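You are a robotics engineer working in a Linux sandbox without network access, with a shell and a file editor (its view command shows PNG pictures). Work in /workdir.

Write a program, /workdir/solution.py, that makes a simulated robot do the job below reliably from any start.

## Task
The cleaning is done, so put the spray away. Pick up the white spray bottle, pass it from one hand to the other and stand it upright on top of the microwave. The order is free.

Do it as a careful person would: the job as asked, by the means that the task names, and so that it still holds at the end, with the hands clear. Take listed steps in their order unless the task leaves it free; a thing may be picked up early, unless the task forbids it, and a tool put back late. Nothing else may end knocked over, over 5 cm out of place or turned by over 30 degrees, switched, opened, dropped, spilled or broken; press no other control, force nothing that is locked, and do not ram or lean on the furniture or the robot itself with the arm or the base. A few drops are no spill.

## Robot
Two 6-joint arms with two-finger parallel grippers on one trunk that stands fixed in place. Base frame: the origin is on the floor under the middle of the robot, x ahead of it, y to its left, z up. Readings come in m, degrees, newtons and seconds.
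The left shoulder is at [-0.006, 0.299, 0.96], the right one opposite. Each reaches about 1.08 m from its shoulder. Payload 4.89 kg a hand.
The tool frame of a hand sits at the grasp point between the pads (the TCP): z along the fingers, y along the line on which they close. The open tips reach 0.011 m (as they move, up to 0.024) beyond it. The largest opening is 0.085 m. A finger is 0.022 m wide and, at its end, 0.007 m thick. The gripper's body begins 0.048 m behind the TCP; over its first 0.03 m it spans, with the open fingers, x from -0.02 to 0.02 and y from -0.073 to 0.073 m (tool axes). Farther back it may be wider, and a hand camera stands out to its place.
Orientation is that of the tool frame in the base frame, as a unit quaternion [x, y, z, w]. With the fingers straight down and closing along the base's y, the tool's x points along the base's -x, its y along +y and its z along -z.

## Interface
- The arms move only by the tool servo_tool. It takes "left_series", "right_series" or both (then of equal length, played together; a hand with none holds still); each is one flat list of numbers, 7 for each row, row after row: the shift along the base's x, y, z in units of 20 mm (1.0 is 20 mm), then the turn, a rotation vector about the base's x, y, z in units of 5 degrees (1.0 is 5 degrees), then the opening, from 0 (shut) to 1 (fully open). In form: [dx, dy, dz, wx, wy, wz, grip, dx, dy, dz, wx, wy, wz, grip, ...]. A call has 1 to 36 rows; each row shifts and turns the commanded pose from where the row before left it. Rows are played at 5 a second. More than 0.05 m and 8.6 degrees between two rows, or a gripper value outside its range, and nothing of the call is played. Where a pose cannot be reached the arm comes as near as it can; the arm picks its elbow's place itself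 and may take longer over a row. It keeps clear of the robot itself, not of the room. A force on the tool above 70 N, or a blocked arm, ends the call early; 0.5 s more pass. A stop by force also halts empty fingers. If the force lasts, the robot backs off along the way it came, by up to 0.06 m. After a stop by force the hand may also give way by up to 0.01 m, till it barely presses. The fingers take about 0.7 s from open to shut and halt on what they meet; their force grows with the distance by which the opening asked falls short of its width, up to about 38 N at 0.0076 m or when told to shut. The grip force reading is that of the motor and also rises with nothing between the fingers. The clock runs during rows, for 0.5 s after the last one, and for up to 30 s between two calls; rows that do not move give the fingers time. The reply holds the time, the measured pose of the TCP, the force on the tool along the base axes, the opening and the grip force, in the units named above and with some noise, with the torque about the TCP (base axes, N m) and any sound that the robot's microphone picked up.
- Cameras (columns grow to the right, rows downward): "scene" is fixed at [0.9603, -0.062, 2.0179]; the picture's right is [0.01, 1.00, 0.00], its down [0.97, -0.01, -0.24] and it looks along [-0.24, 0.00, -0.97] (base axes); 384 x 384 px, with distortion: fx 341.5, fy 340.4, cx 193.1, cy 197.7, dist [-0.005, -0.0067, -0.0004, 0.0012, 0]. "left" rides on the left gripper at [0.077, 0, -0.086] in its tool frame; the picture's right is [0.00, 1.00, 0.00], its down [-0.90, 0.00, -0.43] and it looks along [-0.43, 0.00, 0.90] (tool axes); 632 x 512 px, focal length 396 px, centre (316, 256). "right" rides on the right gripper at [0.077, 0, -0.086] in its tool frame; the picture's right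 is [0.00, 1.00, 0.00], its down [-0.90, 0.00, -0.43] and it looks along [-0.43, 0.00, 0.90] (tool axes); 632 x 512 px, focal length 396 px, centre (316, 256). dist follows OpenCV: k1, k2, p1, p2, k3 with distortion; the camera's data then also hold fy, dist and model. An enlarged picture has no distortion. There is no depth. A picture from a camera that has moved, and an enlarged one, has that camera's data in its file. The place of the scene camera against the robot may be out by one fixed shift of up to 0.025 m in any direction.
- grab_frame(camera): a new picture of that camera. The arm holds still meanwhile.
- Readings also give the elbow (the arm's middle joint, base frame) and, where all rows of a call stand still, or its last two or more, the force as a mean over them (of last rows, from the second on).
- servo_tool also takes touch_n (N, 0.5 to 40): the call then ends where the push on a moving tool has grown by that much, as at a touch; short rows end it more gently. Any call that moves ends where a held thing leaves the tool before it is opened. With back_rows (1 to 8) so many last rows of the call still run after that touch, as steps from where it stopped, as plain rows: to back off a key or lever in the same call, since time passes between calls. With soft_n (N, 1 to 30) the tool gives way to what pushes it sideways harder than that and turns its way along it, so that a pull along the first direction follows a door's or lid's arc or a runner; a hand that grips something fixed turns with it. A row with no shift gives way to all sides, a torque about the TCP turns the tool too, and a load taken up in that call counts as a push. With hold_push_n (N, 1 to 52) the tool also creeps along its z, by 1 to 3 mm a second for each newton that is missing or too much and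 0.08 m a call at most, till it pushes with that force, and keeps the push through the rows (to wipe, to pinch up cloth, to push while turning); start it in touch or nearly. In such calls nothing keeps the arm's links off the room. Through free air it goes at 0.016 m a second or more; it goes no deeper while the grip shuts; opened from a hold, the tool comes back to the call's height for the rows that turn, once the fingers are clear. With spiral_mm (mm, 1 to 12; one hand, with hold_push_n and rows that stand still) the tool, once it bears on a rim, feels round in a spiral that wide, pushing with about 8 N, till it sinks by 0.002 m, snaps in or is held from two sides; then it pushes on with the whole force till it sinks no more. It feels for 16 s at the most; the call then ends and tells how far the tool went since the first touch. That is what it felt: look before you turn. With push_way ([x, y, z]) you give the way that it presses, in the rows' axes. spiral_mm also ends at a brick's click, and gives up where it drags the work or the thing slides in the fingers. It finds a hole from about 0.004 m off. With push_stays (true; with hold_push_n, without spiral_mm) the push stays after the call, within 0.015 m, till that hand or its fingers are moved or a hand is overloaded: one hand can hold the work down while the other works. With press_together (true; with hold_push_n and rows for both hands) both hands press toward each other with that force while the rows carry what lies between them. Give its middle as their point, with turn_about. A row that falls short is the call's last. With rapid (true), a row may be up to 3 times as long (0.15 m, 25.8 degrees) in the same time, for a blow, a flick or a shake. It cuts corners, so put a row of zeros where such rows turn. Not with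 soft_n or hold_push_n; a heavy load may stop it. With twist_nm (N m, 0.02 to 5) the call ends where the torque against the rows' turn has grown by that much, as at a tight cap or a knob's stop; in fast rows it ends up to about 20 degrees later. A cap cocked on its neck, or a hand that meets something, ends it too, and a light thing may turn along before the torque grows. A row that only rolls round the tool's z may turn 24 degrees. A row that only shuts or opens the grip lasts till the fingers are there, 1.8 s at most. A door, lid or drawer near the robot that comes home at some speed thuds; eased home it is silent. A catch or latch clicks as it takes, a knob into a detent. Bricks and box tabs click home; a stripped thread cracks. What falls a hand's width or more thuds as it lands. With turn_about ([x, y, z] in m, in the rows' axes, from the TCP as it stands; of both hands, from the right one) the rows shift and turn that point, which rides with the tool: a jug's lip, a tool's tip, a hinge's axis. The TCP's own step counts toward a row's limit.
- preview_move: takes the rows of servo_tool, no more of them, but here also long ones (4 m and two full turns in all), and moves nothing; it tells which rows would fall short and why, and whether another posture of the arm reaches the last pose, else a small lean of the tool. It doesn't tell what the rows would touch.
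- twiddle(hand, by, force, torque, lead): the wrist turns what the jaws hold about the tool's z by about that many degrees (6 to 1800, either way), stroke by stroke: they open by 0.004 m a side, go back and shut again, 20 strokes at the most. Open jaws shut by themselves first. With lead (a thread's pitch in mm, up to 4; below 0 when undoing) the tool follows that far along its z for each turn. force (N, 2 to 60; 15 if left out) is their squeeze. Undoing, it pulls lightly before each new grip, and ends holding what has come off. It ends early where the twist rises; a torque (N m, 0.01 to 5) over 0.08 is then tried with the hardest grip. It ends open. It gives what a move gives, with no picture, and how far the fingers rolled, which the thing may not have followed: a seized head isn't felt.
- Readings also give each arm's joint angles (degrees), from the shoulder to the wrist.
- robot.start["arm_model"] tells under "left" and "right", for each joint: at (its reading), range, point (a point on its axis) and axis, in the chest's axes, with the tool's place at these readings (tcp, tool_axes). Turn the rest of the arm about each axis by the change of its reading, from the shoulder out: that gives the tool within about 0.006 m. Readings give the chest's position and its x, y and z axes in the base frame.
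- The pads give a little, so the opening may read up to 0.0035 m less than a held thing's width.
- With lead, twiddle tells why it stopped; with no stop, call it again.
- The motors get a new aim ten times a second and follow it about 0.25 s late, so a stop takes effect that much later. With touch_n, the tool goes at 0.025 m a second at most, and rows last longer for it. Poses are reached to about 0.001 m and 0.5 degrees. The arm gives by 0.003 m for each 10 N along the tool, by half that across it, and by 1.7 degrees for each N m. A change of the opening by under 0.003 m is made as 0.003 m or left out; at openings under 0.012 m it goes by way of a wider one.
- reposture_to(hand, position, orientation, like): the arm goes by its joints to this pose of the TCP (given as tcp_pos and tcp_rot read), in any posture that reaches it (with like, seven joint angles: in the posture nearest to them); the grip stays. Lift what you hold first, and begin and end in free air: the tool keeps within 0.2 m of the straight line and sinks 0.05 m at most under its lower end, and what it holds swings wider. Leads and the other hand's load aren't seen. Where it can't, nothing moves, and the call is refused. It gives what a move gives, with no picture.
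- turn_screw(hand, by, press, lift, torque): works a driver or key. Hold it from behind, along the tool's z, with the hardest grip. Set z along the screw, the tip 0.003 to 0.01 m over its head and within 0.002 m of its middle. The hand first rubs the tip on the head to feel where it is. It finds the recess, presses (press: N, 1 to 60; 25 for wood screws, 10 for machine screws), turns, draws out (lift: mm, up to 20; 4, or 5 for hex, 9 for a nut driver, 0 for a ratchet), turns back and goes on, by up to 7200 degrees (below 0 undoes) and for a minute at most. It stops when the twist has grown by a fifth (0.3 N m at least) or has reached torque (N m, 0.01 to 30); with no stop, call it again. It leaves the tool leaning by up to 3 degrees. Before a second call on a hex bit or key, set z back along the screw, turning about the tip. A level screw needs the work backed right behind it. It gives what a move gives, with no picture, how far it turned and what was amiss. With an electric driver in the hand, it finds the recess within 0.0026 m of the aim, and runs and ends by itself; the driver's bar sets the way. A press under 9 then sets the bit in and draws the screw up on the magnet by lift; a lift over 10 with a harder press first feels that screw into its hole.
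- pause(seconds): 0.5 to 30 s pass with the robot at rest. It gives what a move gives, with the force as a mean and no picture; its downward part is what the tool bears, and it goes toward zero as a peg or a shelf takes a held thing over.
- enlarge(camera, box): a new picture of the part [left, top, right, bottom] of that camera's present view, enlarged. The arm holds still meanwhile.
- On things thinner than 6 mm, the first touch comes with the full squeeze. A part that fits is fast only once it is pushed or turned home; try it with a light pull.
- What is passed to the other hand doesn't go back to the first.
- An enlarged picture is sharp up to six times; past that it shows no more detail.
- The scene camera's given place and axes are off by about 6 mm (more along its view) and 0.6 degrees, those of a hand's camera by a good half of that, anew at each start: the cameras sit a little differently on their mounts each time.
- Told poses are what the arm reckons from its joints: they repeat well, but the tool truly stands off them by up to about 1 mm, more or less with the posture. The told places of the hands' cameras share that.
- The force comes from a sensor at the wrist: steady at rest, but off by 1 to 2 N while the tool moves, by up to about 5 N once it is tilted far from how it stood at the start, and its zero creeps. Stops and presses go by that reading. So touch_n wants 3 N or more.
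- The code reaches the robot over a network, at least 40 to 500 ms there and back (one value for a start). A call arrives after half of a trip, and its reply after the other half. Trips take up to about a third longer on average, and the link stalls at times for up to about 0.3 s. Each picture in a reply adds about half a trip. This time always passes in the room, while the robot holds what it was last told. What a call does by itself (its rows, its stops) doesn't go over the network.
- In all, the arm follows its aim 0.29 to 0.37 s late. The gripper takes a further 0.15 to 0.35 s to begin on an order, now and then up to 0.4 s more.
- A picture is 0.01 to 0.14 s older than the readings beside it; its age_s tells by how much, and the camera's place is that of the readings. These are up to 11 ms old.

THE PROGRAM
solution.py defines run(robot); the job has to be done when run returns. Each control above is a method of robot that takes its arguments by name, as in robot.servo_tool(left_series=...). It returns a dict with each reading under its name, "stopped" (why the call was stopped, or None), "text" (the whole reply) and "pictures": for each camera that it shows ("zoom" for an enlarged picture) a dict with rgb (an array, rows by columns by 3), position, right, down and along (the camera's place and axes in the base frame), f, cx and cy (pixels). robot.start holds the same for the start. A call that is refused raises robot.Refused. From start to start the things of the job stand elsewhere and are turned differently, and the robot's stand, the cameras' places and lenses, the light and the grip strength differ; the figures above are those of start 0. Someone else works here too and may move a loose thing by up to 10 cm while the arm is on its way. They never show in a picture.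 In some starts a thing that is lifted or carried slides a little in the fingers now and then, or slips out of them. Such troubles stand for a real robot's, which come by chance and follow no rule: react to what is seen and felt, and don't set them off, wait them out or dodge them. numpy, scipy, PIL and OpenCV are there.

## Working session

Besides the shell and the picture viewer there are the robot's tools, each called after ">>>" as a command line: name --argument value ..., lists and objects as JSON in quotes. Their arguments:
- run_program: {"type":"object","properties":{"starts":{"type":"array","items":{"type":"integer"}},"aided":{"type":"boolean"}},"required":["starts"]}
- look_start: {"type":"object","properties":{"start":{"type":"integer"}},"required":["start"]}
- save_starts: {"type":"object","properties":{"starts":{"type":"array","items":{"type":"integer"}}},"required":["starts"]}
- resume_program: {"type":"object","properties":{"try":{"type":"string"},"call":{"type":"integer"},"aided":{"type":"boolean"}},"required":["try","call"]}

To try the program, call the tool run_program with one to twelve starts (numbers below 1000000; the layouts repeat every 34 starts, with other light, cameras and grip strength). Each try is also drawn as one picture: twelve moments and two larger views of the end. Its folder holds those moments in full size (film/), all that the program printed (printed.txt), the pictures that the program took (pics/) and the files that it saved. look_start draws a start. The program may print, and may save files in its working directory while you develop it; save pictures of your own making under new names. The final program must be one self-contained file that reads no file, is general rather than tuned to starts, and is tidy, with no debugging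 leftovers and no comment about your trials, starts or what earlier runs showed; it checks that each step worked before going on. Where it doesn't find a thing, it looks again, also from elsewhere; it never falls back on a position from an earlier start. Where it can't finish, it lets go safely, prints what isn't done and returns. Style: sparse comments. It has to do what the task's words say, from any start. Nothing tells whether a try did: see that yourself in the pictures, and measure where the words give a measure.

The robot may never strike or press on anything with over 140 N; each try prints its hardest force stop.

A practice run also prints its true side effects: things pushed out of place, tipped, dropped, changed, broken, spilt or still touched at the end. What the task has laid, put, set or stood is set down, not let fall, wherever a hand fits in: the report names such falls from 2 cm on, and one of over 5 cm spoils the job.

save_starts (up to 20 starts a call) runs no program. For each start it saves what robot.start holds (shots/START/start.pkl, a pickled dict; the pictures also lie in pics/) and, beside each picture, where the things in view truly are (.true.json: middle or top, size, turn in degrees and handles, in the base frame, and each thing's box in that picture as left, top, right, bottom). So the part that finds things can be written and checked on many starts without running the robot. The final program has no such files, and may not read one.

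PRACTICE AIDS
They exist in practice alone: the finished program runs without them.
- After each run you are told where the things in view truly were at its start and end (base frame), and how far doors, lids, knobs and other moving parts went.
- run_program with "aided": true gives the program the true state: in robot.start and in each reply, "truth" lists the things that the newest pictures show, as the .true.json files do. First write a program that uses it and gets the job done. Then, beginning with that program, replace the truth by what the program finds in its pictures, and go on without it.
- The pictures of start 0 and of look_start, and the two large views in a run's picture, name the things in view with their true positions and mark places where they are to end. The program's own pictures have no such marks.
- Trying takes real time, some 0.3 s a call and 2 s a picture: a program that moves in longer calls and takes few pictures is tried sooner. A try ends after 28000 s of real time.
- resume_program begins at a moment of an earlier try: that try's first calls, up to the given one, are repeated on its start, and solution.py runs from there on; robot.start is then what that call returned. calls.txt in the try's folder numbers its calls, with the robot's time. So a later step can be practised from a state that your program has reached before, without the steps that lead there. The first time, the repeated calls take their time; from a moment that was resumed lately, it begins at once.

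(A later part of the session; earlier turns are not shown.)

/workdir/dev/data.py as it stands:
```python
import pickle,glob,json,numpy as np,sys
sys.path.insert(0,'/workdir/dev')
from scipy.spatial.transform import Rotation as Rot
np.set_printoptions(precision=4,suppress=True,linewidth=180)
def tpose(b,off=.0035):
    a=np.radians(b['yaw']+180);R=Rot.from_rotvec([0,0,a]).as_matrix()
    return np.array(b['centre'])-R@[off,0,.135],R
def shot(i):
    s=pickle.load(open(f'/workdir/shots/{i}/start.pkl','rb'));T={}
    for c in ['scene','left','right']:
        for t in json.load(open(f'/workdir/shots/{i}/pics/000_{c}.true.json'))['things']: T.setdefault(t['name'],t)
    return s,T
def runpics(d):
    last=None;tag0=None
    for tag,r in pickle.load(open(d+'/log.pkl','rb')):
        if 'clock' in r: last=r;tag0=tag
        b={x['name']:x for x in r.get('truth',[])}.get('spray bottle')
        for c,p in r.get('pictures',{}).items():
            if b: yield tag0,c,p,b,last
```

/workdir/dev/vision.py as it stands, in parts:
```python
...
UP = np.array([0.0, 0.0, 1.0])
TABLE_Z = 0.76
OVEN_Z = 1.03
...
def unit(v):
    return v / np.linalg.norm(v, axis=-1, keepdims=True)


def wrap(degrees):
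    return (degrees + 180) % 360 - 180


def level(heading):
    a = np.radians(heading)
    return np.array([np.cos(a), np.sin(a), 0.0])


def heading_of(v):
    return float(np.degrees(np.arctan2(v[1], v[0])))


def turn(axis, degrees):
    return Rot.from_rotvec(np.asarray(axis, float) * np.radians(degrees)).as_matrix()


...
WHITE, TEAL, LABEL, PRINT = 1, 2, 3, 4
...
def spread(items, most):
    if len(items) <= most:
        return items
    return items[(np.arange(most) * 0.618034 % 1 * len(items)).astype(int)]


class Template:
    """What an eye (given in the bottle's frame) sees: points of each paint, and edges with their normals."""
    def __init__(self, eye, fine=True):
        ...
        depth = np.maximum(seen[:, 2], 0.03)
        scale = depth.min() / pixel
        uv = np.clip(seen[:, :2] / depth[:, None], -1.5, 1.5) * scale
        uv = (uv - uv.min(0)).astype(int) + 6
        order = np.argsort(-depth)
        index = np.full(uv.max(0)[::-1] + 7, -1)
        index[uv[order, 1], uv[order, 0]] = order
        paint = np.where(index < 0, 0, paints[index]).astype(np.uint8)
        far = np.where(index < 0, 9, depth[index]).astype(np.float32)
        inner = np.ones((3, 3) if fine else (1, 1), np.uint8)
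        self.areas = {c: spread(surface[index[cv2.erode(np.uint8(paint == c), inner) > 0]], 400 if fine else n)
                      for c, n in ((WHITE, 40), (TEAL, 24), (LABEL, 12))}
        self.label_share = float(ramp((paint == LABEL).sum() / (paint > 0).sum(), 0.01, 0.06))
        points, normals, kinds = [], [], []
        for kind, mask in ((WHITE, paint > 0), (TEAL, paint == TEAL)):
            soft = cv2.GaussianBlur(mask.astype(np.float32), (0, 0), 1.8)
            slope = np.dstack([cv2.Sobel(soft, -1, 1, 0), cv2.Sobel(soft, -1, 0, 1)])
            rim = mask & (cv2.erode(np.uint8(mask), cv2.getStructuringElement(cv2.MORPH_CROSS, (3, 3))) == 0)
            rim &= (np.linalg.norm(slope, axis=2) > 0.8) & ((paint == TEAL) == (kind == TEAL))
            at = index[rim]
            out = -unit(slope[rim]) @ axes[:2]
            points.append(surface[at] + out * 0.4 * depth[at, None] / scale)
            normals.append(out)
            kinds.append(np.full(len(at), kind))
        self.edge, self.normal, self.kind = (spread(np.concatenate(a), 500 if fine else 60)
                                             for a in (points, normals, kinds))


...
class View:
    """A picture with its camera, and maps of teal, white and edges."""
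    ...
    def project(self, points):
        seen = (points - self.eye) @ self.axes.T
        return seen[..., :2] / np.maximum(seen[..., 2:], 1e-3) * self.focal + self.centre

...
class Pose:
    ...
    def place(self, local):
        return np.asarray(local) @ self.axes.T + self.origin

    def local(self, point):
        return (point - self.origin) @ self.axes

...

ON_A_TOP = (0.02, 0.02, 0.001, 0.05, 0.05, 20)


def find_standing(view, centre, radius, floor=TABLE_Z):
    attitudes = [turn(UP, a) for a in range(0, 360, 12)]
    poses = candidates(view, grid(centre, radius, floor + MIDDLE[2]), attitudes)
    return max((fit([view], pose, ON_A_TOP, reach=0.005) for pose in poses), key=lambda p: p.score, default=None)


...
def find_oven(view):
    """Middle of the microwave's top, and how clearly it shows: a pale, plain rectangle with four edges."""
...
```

```bash
cd /workdir; cat > dev/motion.py <<'E'


# ---------------------------------------------------------------- the arms

class GiveUp(Exception):
    pass


class Dropped(Exception):
    pass


def tool(heading, pitch):
    """Tool axes with the fingers along the heading, pitched down, closing level, the camera underneath."""
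    return turn(UP, heading) @ turn([0, 1, 0], 90 + pitch)


def between(start, end, winding=0):
    """The way from one tool pose to another, as a function of 0..1, with its length and its turn."""
    (p, a), (q, b) = start, end
    _, _, z, w = Rot.from_matrix(b @ a.T).as_quat()
    yaw = wrap(np.degrees(2 * np.arctan2(z, w)))
    rest = Rot.from_matrix(turn(UP, -yaw) @ b @ a.T).as_rotvec()
    yaw += 360 * winding

    def at(u):
        return p + u * (q - p), turn(UP, u * yaw) @ Rot.from_rotvec(u * rest).as_matrix() @ a

    return at, np.linalg.norm(q - p), np.hypot(yaw, np.degrees(np.linalg.norm(rest)))


class Arm:
    JOINTS = [0, 1, 3, 4, 5, 6]

    def __init__(self, name, readings):
        self.name, self.readings, self.grip = name, readings, 1.0
        model = readings["arm_model"][name]
        chest, chest_axes = np.array(readings["chest position"]), np.array(readings["chest axes"])
        self.zero, limits, points, axes = (np.array(model[k])[self.JOINTS] for k in ("at", "range", "point", "axis"))
        self.low, self.high = limits[:, 0] + 6, limits[:, 1] - 6
        self.points, self.hinges = points @ chest_axes + chest, unit(axes @ chest_axes)
        self.tip = np.array(model["tcp"]) @ chest_axes + chest
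        self.tip_axes = Rot.from_matrix((np.array(model["tool_axes"]) @ chest_axes).T).as_matrix()

    @property
    def position(self):
        return np.array(self.readings[self.name + "_tcp_pos"])

    @property
    def axes(self):
        return Rot.from_quat(self.readings[self.name + "_tcp_rot"]).as_matrix()

    @property
    def joints(self):
        return np.array(self.readings[self.name + "_joint angles"])[self.JOINTS]

    @property
    def opening(self):
        return self.readings[self.name + "_opening"]

    def solve(self, position, axes, joints):
        """Joint angles near the given ones that reach the pose, or None."""
        for _ in range(30):
            spin, shift, points, hinges = np.eye(3), np.zeros(3), [], []
            steps = Rot.from_rotvec(self.hinges * np.radians(joints - self.zero)[:, None]).as_matrix()
            for point, hinge, step in zip(self.points, self.hinges, steps):
                points.append(spin @ point + shift)
                hinges.append(spin @ hinge)
                shift, spin = shift + spin @ (point - step @ point), spin @ step
            tip = spin @ self.tip + shift
            error = np.r_[position - tip, 0.3 * Rot.from_matrix(axes @ (spin @ self.tip_axes).T).as_rotvec()]
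            if np.linalg.norm(error) < 3e-4:
                return joints
            rates = np.hstack([np.cross(hinges, tip - np.array(points)), 0.3 * np.array(hinges)])
            change = np.degrees(np.linalg.solve(rates @ rates.T + 1e-5 * np.eye(6), rates @ error))
            joints = np.clip(joints + change * min(1, 20 / np.abs(change).max()), self.low, self.high)
        return None

    def posture(self, position, axes):
        """Joint angles for the pose with the fingers rolled either way round, or None."""
        for roll in (0, 120, -120):
            joints = self.solve(position, axes, np.r_[self.zero[:5], roll])
            if joints is not None:
                return joints
        return None

    def within_reach(self, position, axes):
        """The position, drawn toward the shoulder as far as the arm needs."""
        inward = unit((self.points[0] - position) * [1, 1, 0])
        if self.posture(position, axes) is not None:
            return position
        near, far = 0.4, 0.0
        for _ in range(8):
            pull = (near + far) / 2
            near, far = (near, pull) if self.posture(position + pull * inward, axes) is None else (pull, far)
        return position + (near + 0.002) * inward

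    def route(self, goals):
        """Legs through the goals; a turn goes the long way round where the wrist can't take the short one."""
        start, joints, legs = (self.position, self.axes), self.joints, []
        for goal in goals:
            for leg in sorted((between(start, goal, winding) for winding in (0, 1, -1)), key=lambda leg: leg[2]):
                reached = joints
                for u in np.linspace(0, 1, int(max(leg[1] / 0.05, leg[2] / 15)) + 2)[1:]:
                    reached = None if reached is None else self.solve(*leg[0](u), reached)
                if reached is not None:
                    break
            else:
                raise GiveUp(f"the {self.name} arm can't reach {np.round(goal[0], 2)}")
            start, joints = goal, reached
            legs.append(leg)
        return legs

    def rows(self, goals, speed):
        legs = self.route(goals)
        ends = np.cumsum([0] + [max(length / (0.2 * speed), angle / 8, 1e-6) for _, length, angle in legs])
        pace = np.convolve(np.ones(int(np.ceil(ends[-1]))), [0.3, 0.4, 0.3])
        marks = np.interp(np.cumsum(pace) / pace.sum() * ends[-1], ends, np.arange(len(ends)))
        poses = [(self.position, self.axes)]
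        for mark in marks:
            k = min(int(mark), len(legs) - 1)
            poses.append(legs[k][0](mark - k))
        return [np.r_[(q - p) / 0.02, np.degrees(Rot.from_matrix(b @ a.T).as_rotvec()) / 5, self.grip]
                for (p, a), (q, b) in zip(poses, poses[1:])]

    def still(self):
        return np.r_[np.zeros(6), self.grip]


class Body:
    def __init__(self, robot):
        self.robot, self.readings = robot, dict(robot.start)
        self.left, self.right = Arm("left", self.readings), Arm("right", self.readings)
        self.holder = None

    def play(self, series, **options):
        """Plays the arms' rows together; returns why they stopped early, or None."""
        count = max(len(rows) for rows in series.values())
        series = {arm: rows + [arm.still()] * (count - len(rows)) for arm, rows in series.items()}
        for first in range(0, count, 36):
            reply = self.robot.servo_tool(**options, **{arm.name + "_series": np.ravel(rows[first:first + 36]).tolist()
                                                        for arm, rows in series.items()})
            self.readings.update(reply)
            if self.holder and (self.holder.opening < 0.012 or "left the tool" in (reply["stopped"] or "")):
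                self.holder = None
                raise Dropped()
            if reply["stopped"]:
                return reply["stopped"]
        return None

    def move(self, goals, speed=0.2):
        """Moves each arm through its list of poses, and makes sure that it arrives."""
        for _ in range(3):
            stopped = self.play({arm: arm.rows(poses, speed) for arm, poses in goals.items()})
            if stopped:
                raise GiveUp(f"a move was stopped: {stopped}")
            goals = {arm: poses[-1:] for arm, poses in goals.items()
                     if np.linalg.norm(arm.position - poses[-1][0]) > 0.005
                     or Rot.from_matrix(arm.axes.T @ poses[-1][1]).magnitude() > np.radians(2.5)}
            if not goals:
                return
        raise GiveUp("an arm doesn't get to where it is sent")

    def feel(self, arm, poses, speed=0.025, touch=5):
        """Moves slowly; true if the tool touched something on the way."""
        return self.play({arm: arm.rows(poses, speed)}, touch_n=touch) is not None

    def fingers(self, arm, opening, rows=2):
        arm.grip = float(np.clip(opening / 0.085, 0, 1))
        self.play({arm: [arm.still()] * rows})

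    def look(self, camera):
        return View(self.robot.grab_frame(camera=camera)["pictures"][camera])
E
cat > dev/job.py <<'E'


# ---------------------------------------------------------------- the job

HEAD_GRIP = np.array([0.0, 0.0, 0.251])
NECK_GRIP = np.array([-0.002, 0.0, 0.194])
CAMERA = np.array([0.077, 0.0, -0.086])
PASS_FOOT, PASS_HEADING = np.array([0.52, 0.10, 1.05]), 45
SET_HEADING = 20
RIGHT_WAIT = (np.array([0.50, -0.27, 1.30]), tool(25, 15))
LEFT_WAIT = (np.array([0.40, 0.28, 1.30]), tool(0, 80))
SURVEY = [(np.array([0.42, 0.10, 1.30]), tool(10, 75)), (np.array([0.60, 0.33, 1.28]), tool(-40, 80)),
          (np.array([0.62, 0.12, 1.25]), tool(20, 75)), (np.array([0.42, 0.10, 1.25]), tool(-40, 100))]
WORK_AREA = (np.array([0.7, 0.15]), 0.45)
SURE, LIKELY = 0.58, 0.42


def best(poses):
    return max((p for p in poses if p is not None), key=lambda p: p.score, default=None)


def good(pose, least):
    return pose is not None and pose.score >= least


class Job(Body):
    def __init__(self, robot):
        super().__init__(robot)
        self.oven = None
        self.pick_place = None
        self.to_do = "pick up the bottle, pass it to the other hand and stand it on the microwave"

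    def do(self):
        scene = View(self.robot.start["pictures"]["scene"])
        self.oven = self.locate_oven(scene)
        bottle = find_standing(scene, *WORK_AREA)
        for _ in range(12):
            try:
                if not good(bottle, LIKELY):
                    bottle = self.locate_bottle()
                bottle, in_hand = self.pick(bottle)
                if in_hand is not None:
                    self.present(in_hand)
                    in_hand = self.hand_over(in_hand)
                    break
            except Dropped:
                print("The bottle slipped out; looking for it again.")
                self.rise(self.left)
                bottle = self.pick_place
        else:
            raise GiveUp("the bottle won't stay in the hand")
        self.to_do = "stand the bottle on the microwave"
        self.set_down(in_hand)

    def locate_oven(self, scene):
        oven = find_oven(scene)
        if not good(oven, 0.55):
            self.move({self.left: [LEFT_WAIT], self.right: [(np.array([0.42, -0.30, 1.38]), tool(10, 65))]})
            oven = best(find_oven(self.look(camera)) for camera in ("scene", "right"))
        if not good(oven, 0.45):
            raise GiveUp("the microwave isn't to be seen")
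        return oven

    def locate_bottle(self):
        self.left.grip = 1.0
        self.move({self.left: [LEFT_WAIT], self.right: [RIGHT_WAIT]})
        bottle = find_standing(self.look("scene"), *WORK_AREA)
        for pose in SURVEY:
            if good(bottle, SURE):
                break
            self.move({self.left: [pose]})
            bottle = best([bottle, find_standing(self.look("left"), *WORK_AREA)])
        if not good(bottle, LIKELY):
            raise GiveUp("the bottle isn't to be seen")
        return bottle

    def sight(self, camera, guess, floor=TABLE_Z):
        """The standing bottle at or near the guess, from a new picture."""
        view = self.look(camera)
        bottle = fit([view], guess, ON_A_TOP)
        if not good(bottle, 0.75):
            bottle = best([bottle, find_standing(view, guess.origin, 0.15, floor)])
        return bottle

    def rise(self, arm, by=0.05):
        arm.grip = max(arm.grip, 0.65)
        self.move({arm: [(arm.within_reach(arm.position + by * UP, arm.axes), arm.axes)]}, speed=0.1)

    def head_grasp(self, bottle):
        """Tool axes for taking the head from above: as upright as reach allows, with little turning after."""
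        arm, point, options = self.left, bottle.place(HEAD_GRIP), []
        to_pass = turn(UP, PASS_HEADING - bottle.heading)
        for lean in (0, 15, -15, 30, -30):
            for flip in (0, 180):
                axes = turn(level(bottle.heading + 90), lean) @ tool(bottle.heading + flip, 90)
                here = arm.posture(point, axes)
                there = arm.posture(PASS_FOOT + HEAD_GRIP + 0.06 * UP, to_pass @ axes)
                if here is None or there is None or (point + axes @ CAMERA)[2] < OVEN_Z + 0.04:
                    continue
                short = [np.linalg.norm(arm.within_reach(p, axes) - p) for p in (point + 0.035 * UP, point + 0.11 * UP)]
                if short[0] < 0.008:
                    strain = abs(here[5] - there[5]) + 0.3 * abs(here[5] - arm.joints[5]) + 5 * max(abs(here[5]) - 150, 0)
                    options.append((strain + 8 * abs(lean) + 10000 * short[1], axes))
            if options and min(cost for cost, _ in options) < 250:
                break
        if not options:
            raise GiveUp("the bottle stands out of reach")
        return min(options, key=lambda option: option[0])[1]

    def pick(self, bottle):
        """Takes the bottle by its head. Returns where it was last seen, and its pose in the tool's frame if held."""
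        arm = self.left
        axes = self.head_grasp(bottle)

        def above(height):
            return arm.within_reach(bottle.place(HEAD_GRIP) + height * UP, axes), axes

        for height, grip, allowed in ((0.15, 1.0, 0.045), (0.065, 0.68, 0.012)):
            arm.grip = grip
            self.move({arm: [above(height)], self.right: [RIGHT_WAIT]})
            seen = self.sight("left", bottle)
            if not good(seen, SURE):
                self.rise(arm)
                return None, None
            turned = wrap(seen.heading - bottle.heading)
            moved = np.linalg.norm(seen.origin - bottle.origin) > allowed or abs(turned) > 15
            bottle, axes = seen, turn(UP, turned) @ axes
            if moved or arm.posture(bottle.place(HEAD_GRIP), axes) is None:
                return bottle, None
        self.pick_place = bottle
        self.move({arm: [above(0.05)]}, speed=0.08)
        touched = self.feel(arm, [above(0.035), above(0)])
        seen = fit([self.look("left")], bottle, ON_A_TOP, reach=0.004)
        if touched or not good(seen, 0.35) or np.linalg.norm((seen.origin - bottle.origin)[:2]) > 0.008:
            self.rise(arm, 0.07)
            return bottle, None
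        self.fingers(arm, 0)
        if not 0.02 < arm.opening < 0.035:
            self.fingers(arm, 0.058)
            self.rise(arm, 0.07)
            return bottle, None
        self.holder = arm
        in_hand = Pose(-arm.axes.T @ bottle.axes @ HEAD_GRIP, arm.axes.T @ bottle.axes)
        self.move({arm: [above(0.04), above(0.09), above(0.14)]}, speed=0.09)
        return bottle, in_hand

    def held(self, in_hand):
        """Where the held bottle should be."""
        return Pose(self.holder.position + self.holder.axes @ in_hand.origin, self.holder.axes @ in_hand.axes)

    def present(self, in_hand):
        axes = turn(UP, PASS_HEADING) @ in_hand.axes.T
        self.move({self.left: [(PASS_FOOT - axes @ in_hand.origin, axes)]}, speed=0.18)

    def hand_over(self, in_hand):
        """The right hand takes the neck from behind, level, just under the collar."""
        left, right = self.left, self.right
        ahead = level(PASS_HEADING)
        axes = tool(PASS_HEADING, 0)
        for standoff, pitch in ((0.15, 15), (0.12, 5), (0.18, 22)):
            bottle = self.held(in_hand)
            right.grip = 1.0
            self.move({right: [(bottle.place(NECK_GRIP) - standoff * ahead, tool(PASS_HEADING, pitch))]})
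            view = self.look("right")
            bottle = best(fit([view], Pose(bottle.origin - sunk * UP, bottle.axes), IN_HAND, HEAD_GRIP, 0.005)
                          for sunk in (0, 0.012, 0.024))
            if not good(bottle, LIKELY):
                continue
            neck = bottle.place(NECK_GRIP)
            neck -= left.axes[:, 1] * ((neck - left.position) @ left.axes[:, 1])
            self.move({right: [(neck - 0.06 * ahead, axes), (neck, axes)]}, speed=0.12)
            self.fingers(right, 0)
            if 0.026 < right.opening < 0.038:
                break
            self.fingers(right, 0.085)
            self.move({right: [(neck - 0.1 * ahead, axes)]}, speed=0.12)
        else:
            raise GiveUp("the second hand gets no hold of the bottle")
        self.holder = right
        in_hand = Pose(right.axes.T @ (bottle.origin + neck - bottle.place(NECK_GRIP) - right.position),
                       right.axes.T @ bottle.axes)
        self.fingers(left, 0.07)
        self.move({left: [(left.within_reach(left.position + 0.06 * UP, left.axes), left.axes)]}, speed=0.15)
        return in_hand

    def watch_pose(self, target):
        """A pose of the left hand from which its camera sees the target from the side."""
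        position = np.array([0.58, 0.25, 1.36])
        return position, tool(heading_of(target - position), 41)

    def set_down(self, in_hand):
        left, right = self.left, self.right
        spot = self.oven.origin
        hover = OVEN_Z + 0.035 + NECK_GRIP[2]
        left.grip = 1.0
        self.move({right: [(np.r_[right.position[:2], hover], right.axes), (np.r_[spot[:2], hover], tool(SET_HEADING, 0))],
                   left: [(left.position + [-0.03, 0.08, 0], left.axes), self.watch_pose(spot)]}, speed=0.15)
        for clearance in (0.02, 0.012, 0.012):
            bottle = self.measure_held(in_hand)
            in_hand = Pose(right.axes.T @ (bottle.origin - right.position), right.axes.T @ bottle.axes)
            lean = np.cross(bottle.axes[:, 2], UP)
            axes = Rot.from_rotvec(lean).as_matrix() @ right.axes
            self.move({right: [(np.r_[right.position[:2], OVEN_Z + clearance - (axes @ in_hand.origin)[2]], axes)]}, speed=0.06)
            if bottle.tilt < 1.5:
                break
        if not self.feel(right, [(right.position - 0.04 * UP, right.axes)], speed=0.015):
            raise GiveUp("the bottle finds no top to stand on")
        if abs(self.held(in_hand).origin[2] - OVEN_Z) > 0.02:
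            raise GiveUp("the bottle touched down at the wrong height")
        self.release(right)
        standing = Pose(np.r_[bottle.origin[:2], OVEN_Z], turn(UP, bottle.heading))
        for camera in ("left", "scene", "right"):
            seen = self.sight(camera, standing, OVEN_Z)
            if good(seen, 0.5):
                print("Done: the bottle stands on the microwave.")
                return
        raise GiveUp("the bottle isn't seen standing on the microwave")

    def measure_held(self, in_hand):
        guess, view = self.held(in_hand), self.look("left")
        across = self.holder.axes[:, 1]
        guesses = []
        for swing in (0, 5, -5):
            axes = turn(across, swing) @ guess.axes
            guesses.append(Pose(guess.place(NECK_GRIP) - axes @ NECK_GRIP, axes))
        bottle = best(fit([view], g, (0.005, 0.005, 0.008, 3, 3, 5), NECK_GRIP) for g in guesses)
        return bottle if good(bottle, LIKELY) else guess

    def release(self, arm):
        """Loosens the fingers so that the bottle settles between them, then opens them and draws back."""
        self.holder = None
        self.fingers(arm, arm.opening + 0.008, rows=4)
        self.fingers(arm, 0.085)
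        self.move({arm: [(arm.within_reach(arm.position - 0.16 * arm.axes[:, 2], arm.axes), arm.axes)]}, speed=0.12)


def run(robot):
    job = Job(robot)
    try:
        job.do()
    except (GiveUp, Dropped, robot.Refused) as reason:
        print(f"Not done: {job.to_do} ({reason}).")
E
cat > dev/debug.py <<'E'


# ---- development only
import pickle, traceback
_run, _fit, _LOG = run, fit, []
def _say(*a): print(*a, file=open('trace.txt', 'a'))
def fit(views, pose, loose, *a, **k):
    p = _fit(views, pose, loose, *a, **k)
    _say('    fit %.2f' % p.score, p.origin.round(4), 'h%.1f t%.1f' % (p.heading, p.tilt))
    return p
class _Spy:
    def __init__(s, r): s.r = r; s.start = r.start; s.Refused = r.Refused
    def __getattr__(s, name):
        def call(**k):
            r = getattr(s.r, name)(**k)
            tag = '/'.join(f.name for f in traceback.extract_stack()[:-1] if f.name not in ('play', 'run', 'do', '<module>', '<genexpr>'))[-40:]
            _LOG.append((tag, r))
            if 'clock' in r:
                _say(tag, r['clock'], (r['stopped'] or '')[:70], *[(r[h + '_tcp_pos'], r[h + '_contact_force'], r[h + '_opening']) for h in ('left', 'right')])
            else: _say(tag, k)
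            b = {t['name']: t for t in r.get('truth', [])}.get('spray bottle')
            if b: _say('    truth', b['centre'], b['yaw'], b['tilt'])
            return r
        return call
def run(robot):
    _LOG.clear(); _LOG.append(('start', robot.start))
    try: _run(_Spy(robot))
    finally: pickle.dump(_LOG, open('log.pkl', 'wb'))
E
python3 - <<'E'
s=open('/workdir/dev/vision.py').read()
s=s.replace("ON_A_TOP = (0.02, 0.02, 0.001, 0.05, 0.05, 20)\n","ON_A_TOP = (0.02, 0.02, 0.001, 0.05, 0.05, 20)\nIN_HAND = (0.004, 0.004, 0.01, 1.5, 1.5, 1)\n")
s=s.replace("""((WHITE, paint > 0), (TEAL, paint == TEAL)):""","""((WHITE, paint > 0), (TEAL, paint == TEAL), (LABEL, paint >= LABEL)):""")
s=s.replace("""            rim &= (np.linalg.norm(slope, axis=2) > 0.8) & ((paint == TEAL) == (kind == TEAL))
""","""            rim &= (np.linalg.norm(slope, axis=2) > 0.8) & ~taken
            taken |= rim
""")
s=s.replace("        points, normals, kinds = [], [], []\n        for kind, mask in ((WHITE, paint > 0), (TEAL, paint == TEAL), (LABEL, paint >= LABEL)):","        points, normals, taken = [], [], np.zeros(paint.shape, bool)\n        for mask in (paint > 0, paint == TEAL, paint >= LABEL):")
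s=s.replace("            kinds.append(np.full(len(at), kind))\n","")
s=s.replace("""        self.edge, self.normal, self.kind = (spread(np.concatenate(a), 500 if fine else 60)
                                             for a in (points, normals, kinds))
""","""        self.edge, self.normal = (spread(np.concatenate(a), 500 if fine else 60) for a in (points, normals))
""")
s=s.replace("""        far = np.where(index < 0, 9, depth[index]).astype(np.float32)
""","")
open('/workdir/dev/vision.py','w').write(s)
E
cat > dev/build.sh <<'E'
cd /workdir; cat dev/vision.py dev/motion.py dev/job.py > dev/sol.py; cp dev/sol.py solution.py
if [ "$1" != clean ]; then cat dev/debug.py $2 >> solution.py; fi
python3 -c "import solution"
E
sh dev/build.sh
cat > dev/t1.py <<'E'
from data import *
from vision import *
out=[]
L=list(runpics('runs/003_start0'))
for k in (3,4,5,7,8,9):
    tag,c,p,b,last=L[k];v=View(p);o,R=tpose(b)
    q=fit([v],Pose(o,R),(.004,.004,.004,1,1,1),reach=.003);print(q.score,q.origin-o,q.tilt)
    T=Template(q.local(v.eye))
    im=cv2.resize(p['rgb'][...,::-1],None,fx=2.2,fy=2.2,interpolation=cv2.INTER_CUBIC)
    for (x,y) in (v.project(q.place(T.edge))+.5)*2.2-.5: cv2.circle(im,(int(round(x)),int(round(y))),1,(0,0,255),-1)
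    out.append(im[70:970,540:860])
cv2.imwrite('dev/a.png',np.hstack(out))
E
python3 dev/t1.py
```

```text
0.8177393106679346 [-0.0005 -0.0039  0.001 ] 0.1892754581646061
0.7749700584391194 [ 0.0004 -0.0041  0.0011] 0.6501243745809171
0.8220666612360434 [-0.0008 -0.0036  0.0007] 0.4808040845980611
0.75344070288371 [-0.0021 -0.0025  0.0006] 0.852694352887983
0.7289624097144067 [0.004  0.0002 0.0001] 1.8107884661455096
0.7344413425921178 [-0.0017 -0.0053  0.0033] 1.2910758526879198
```

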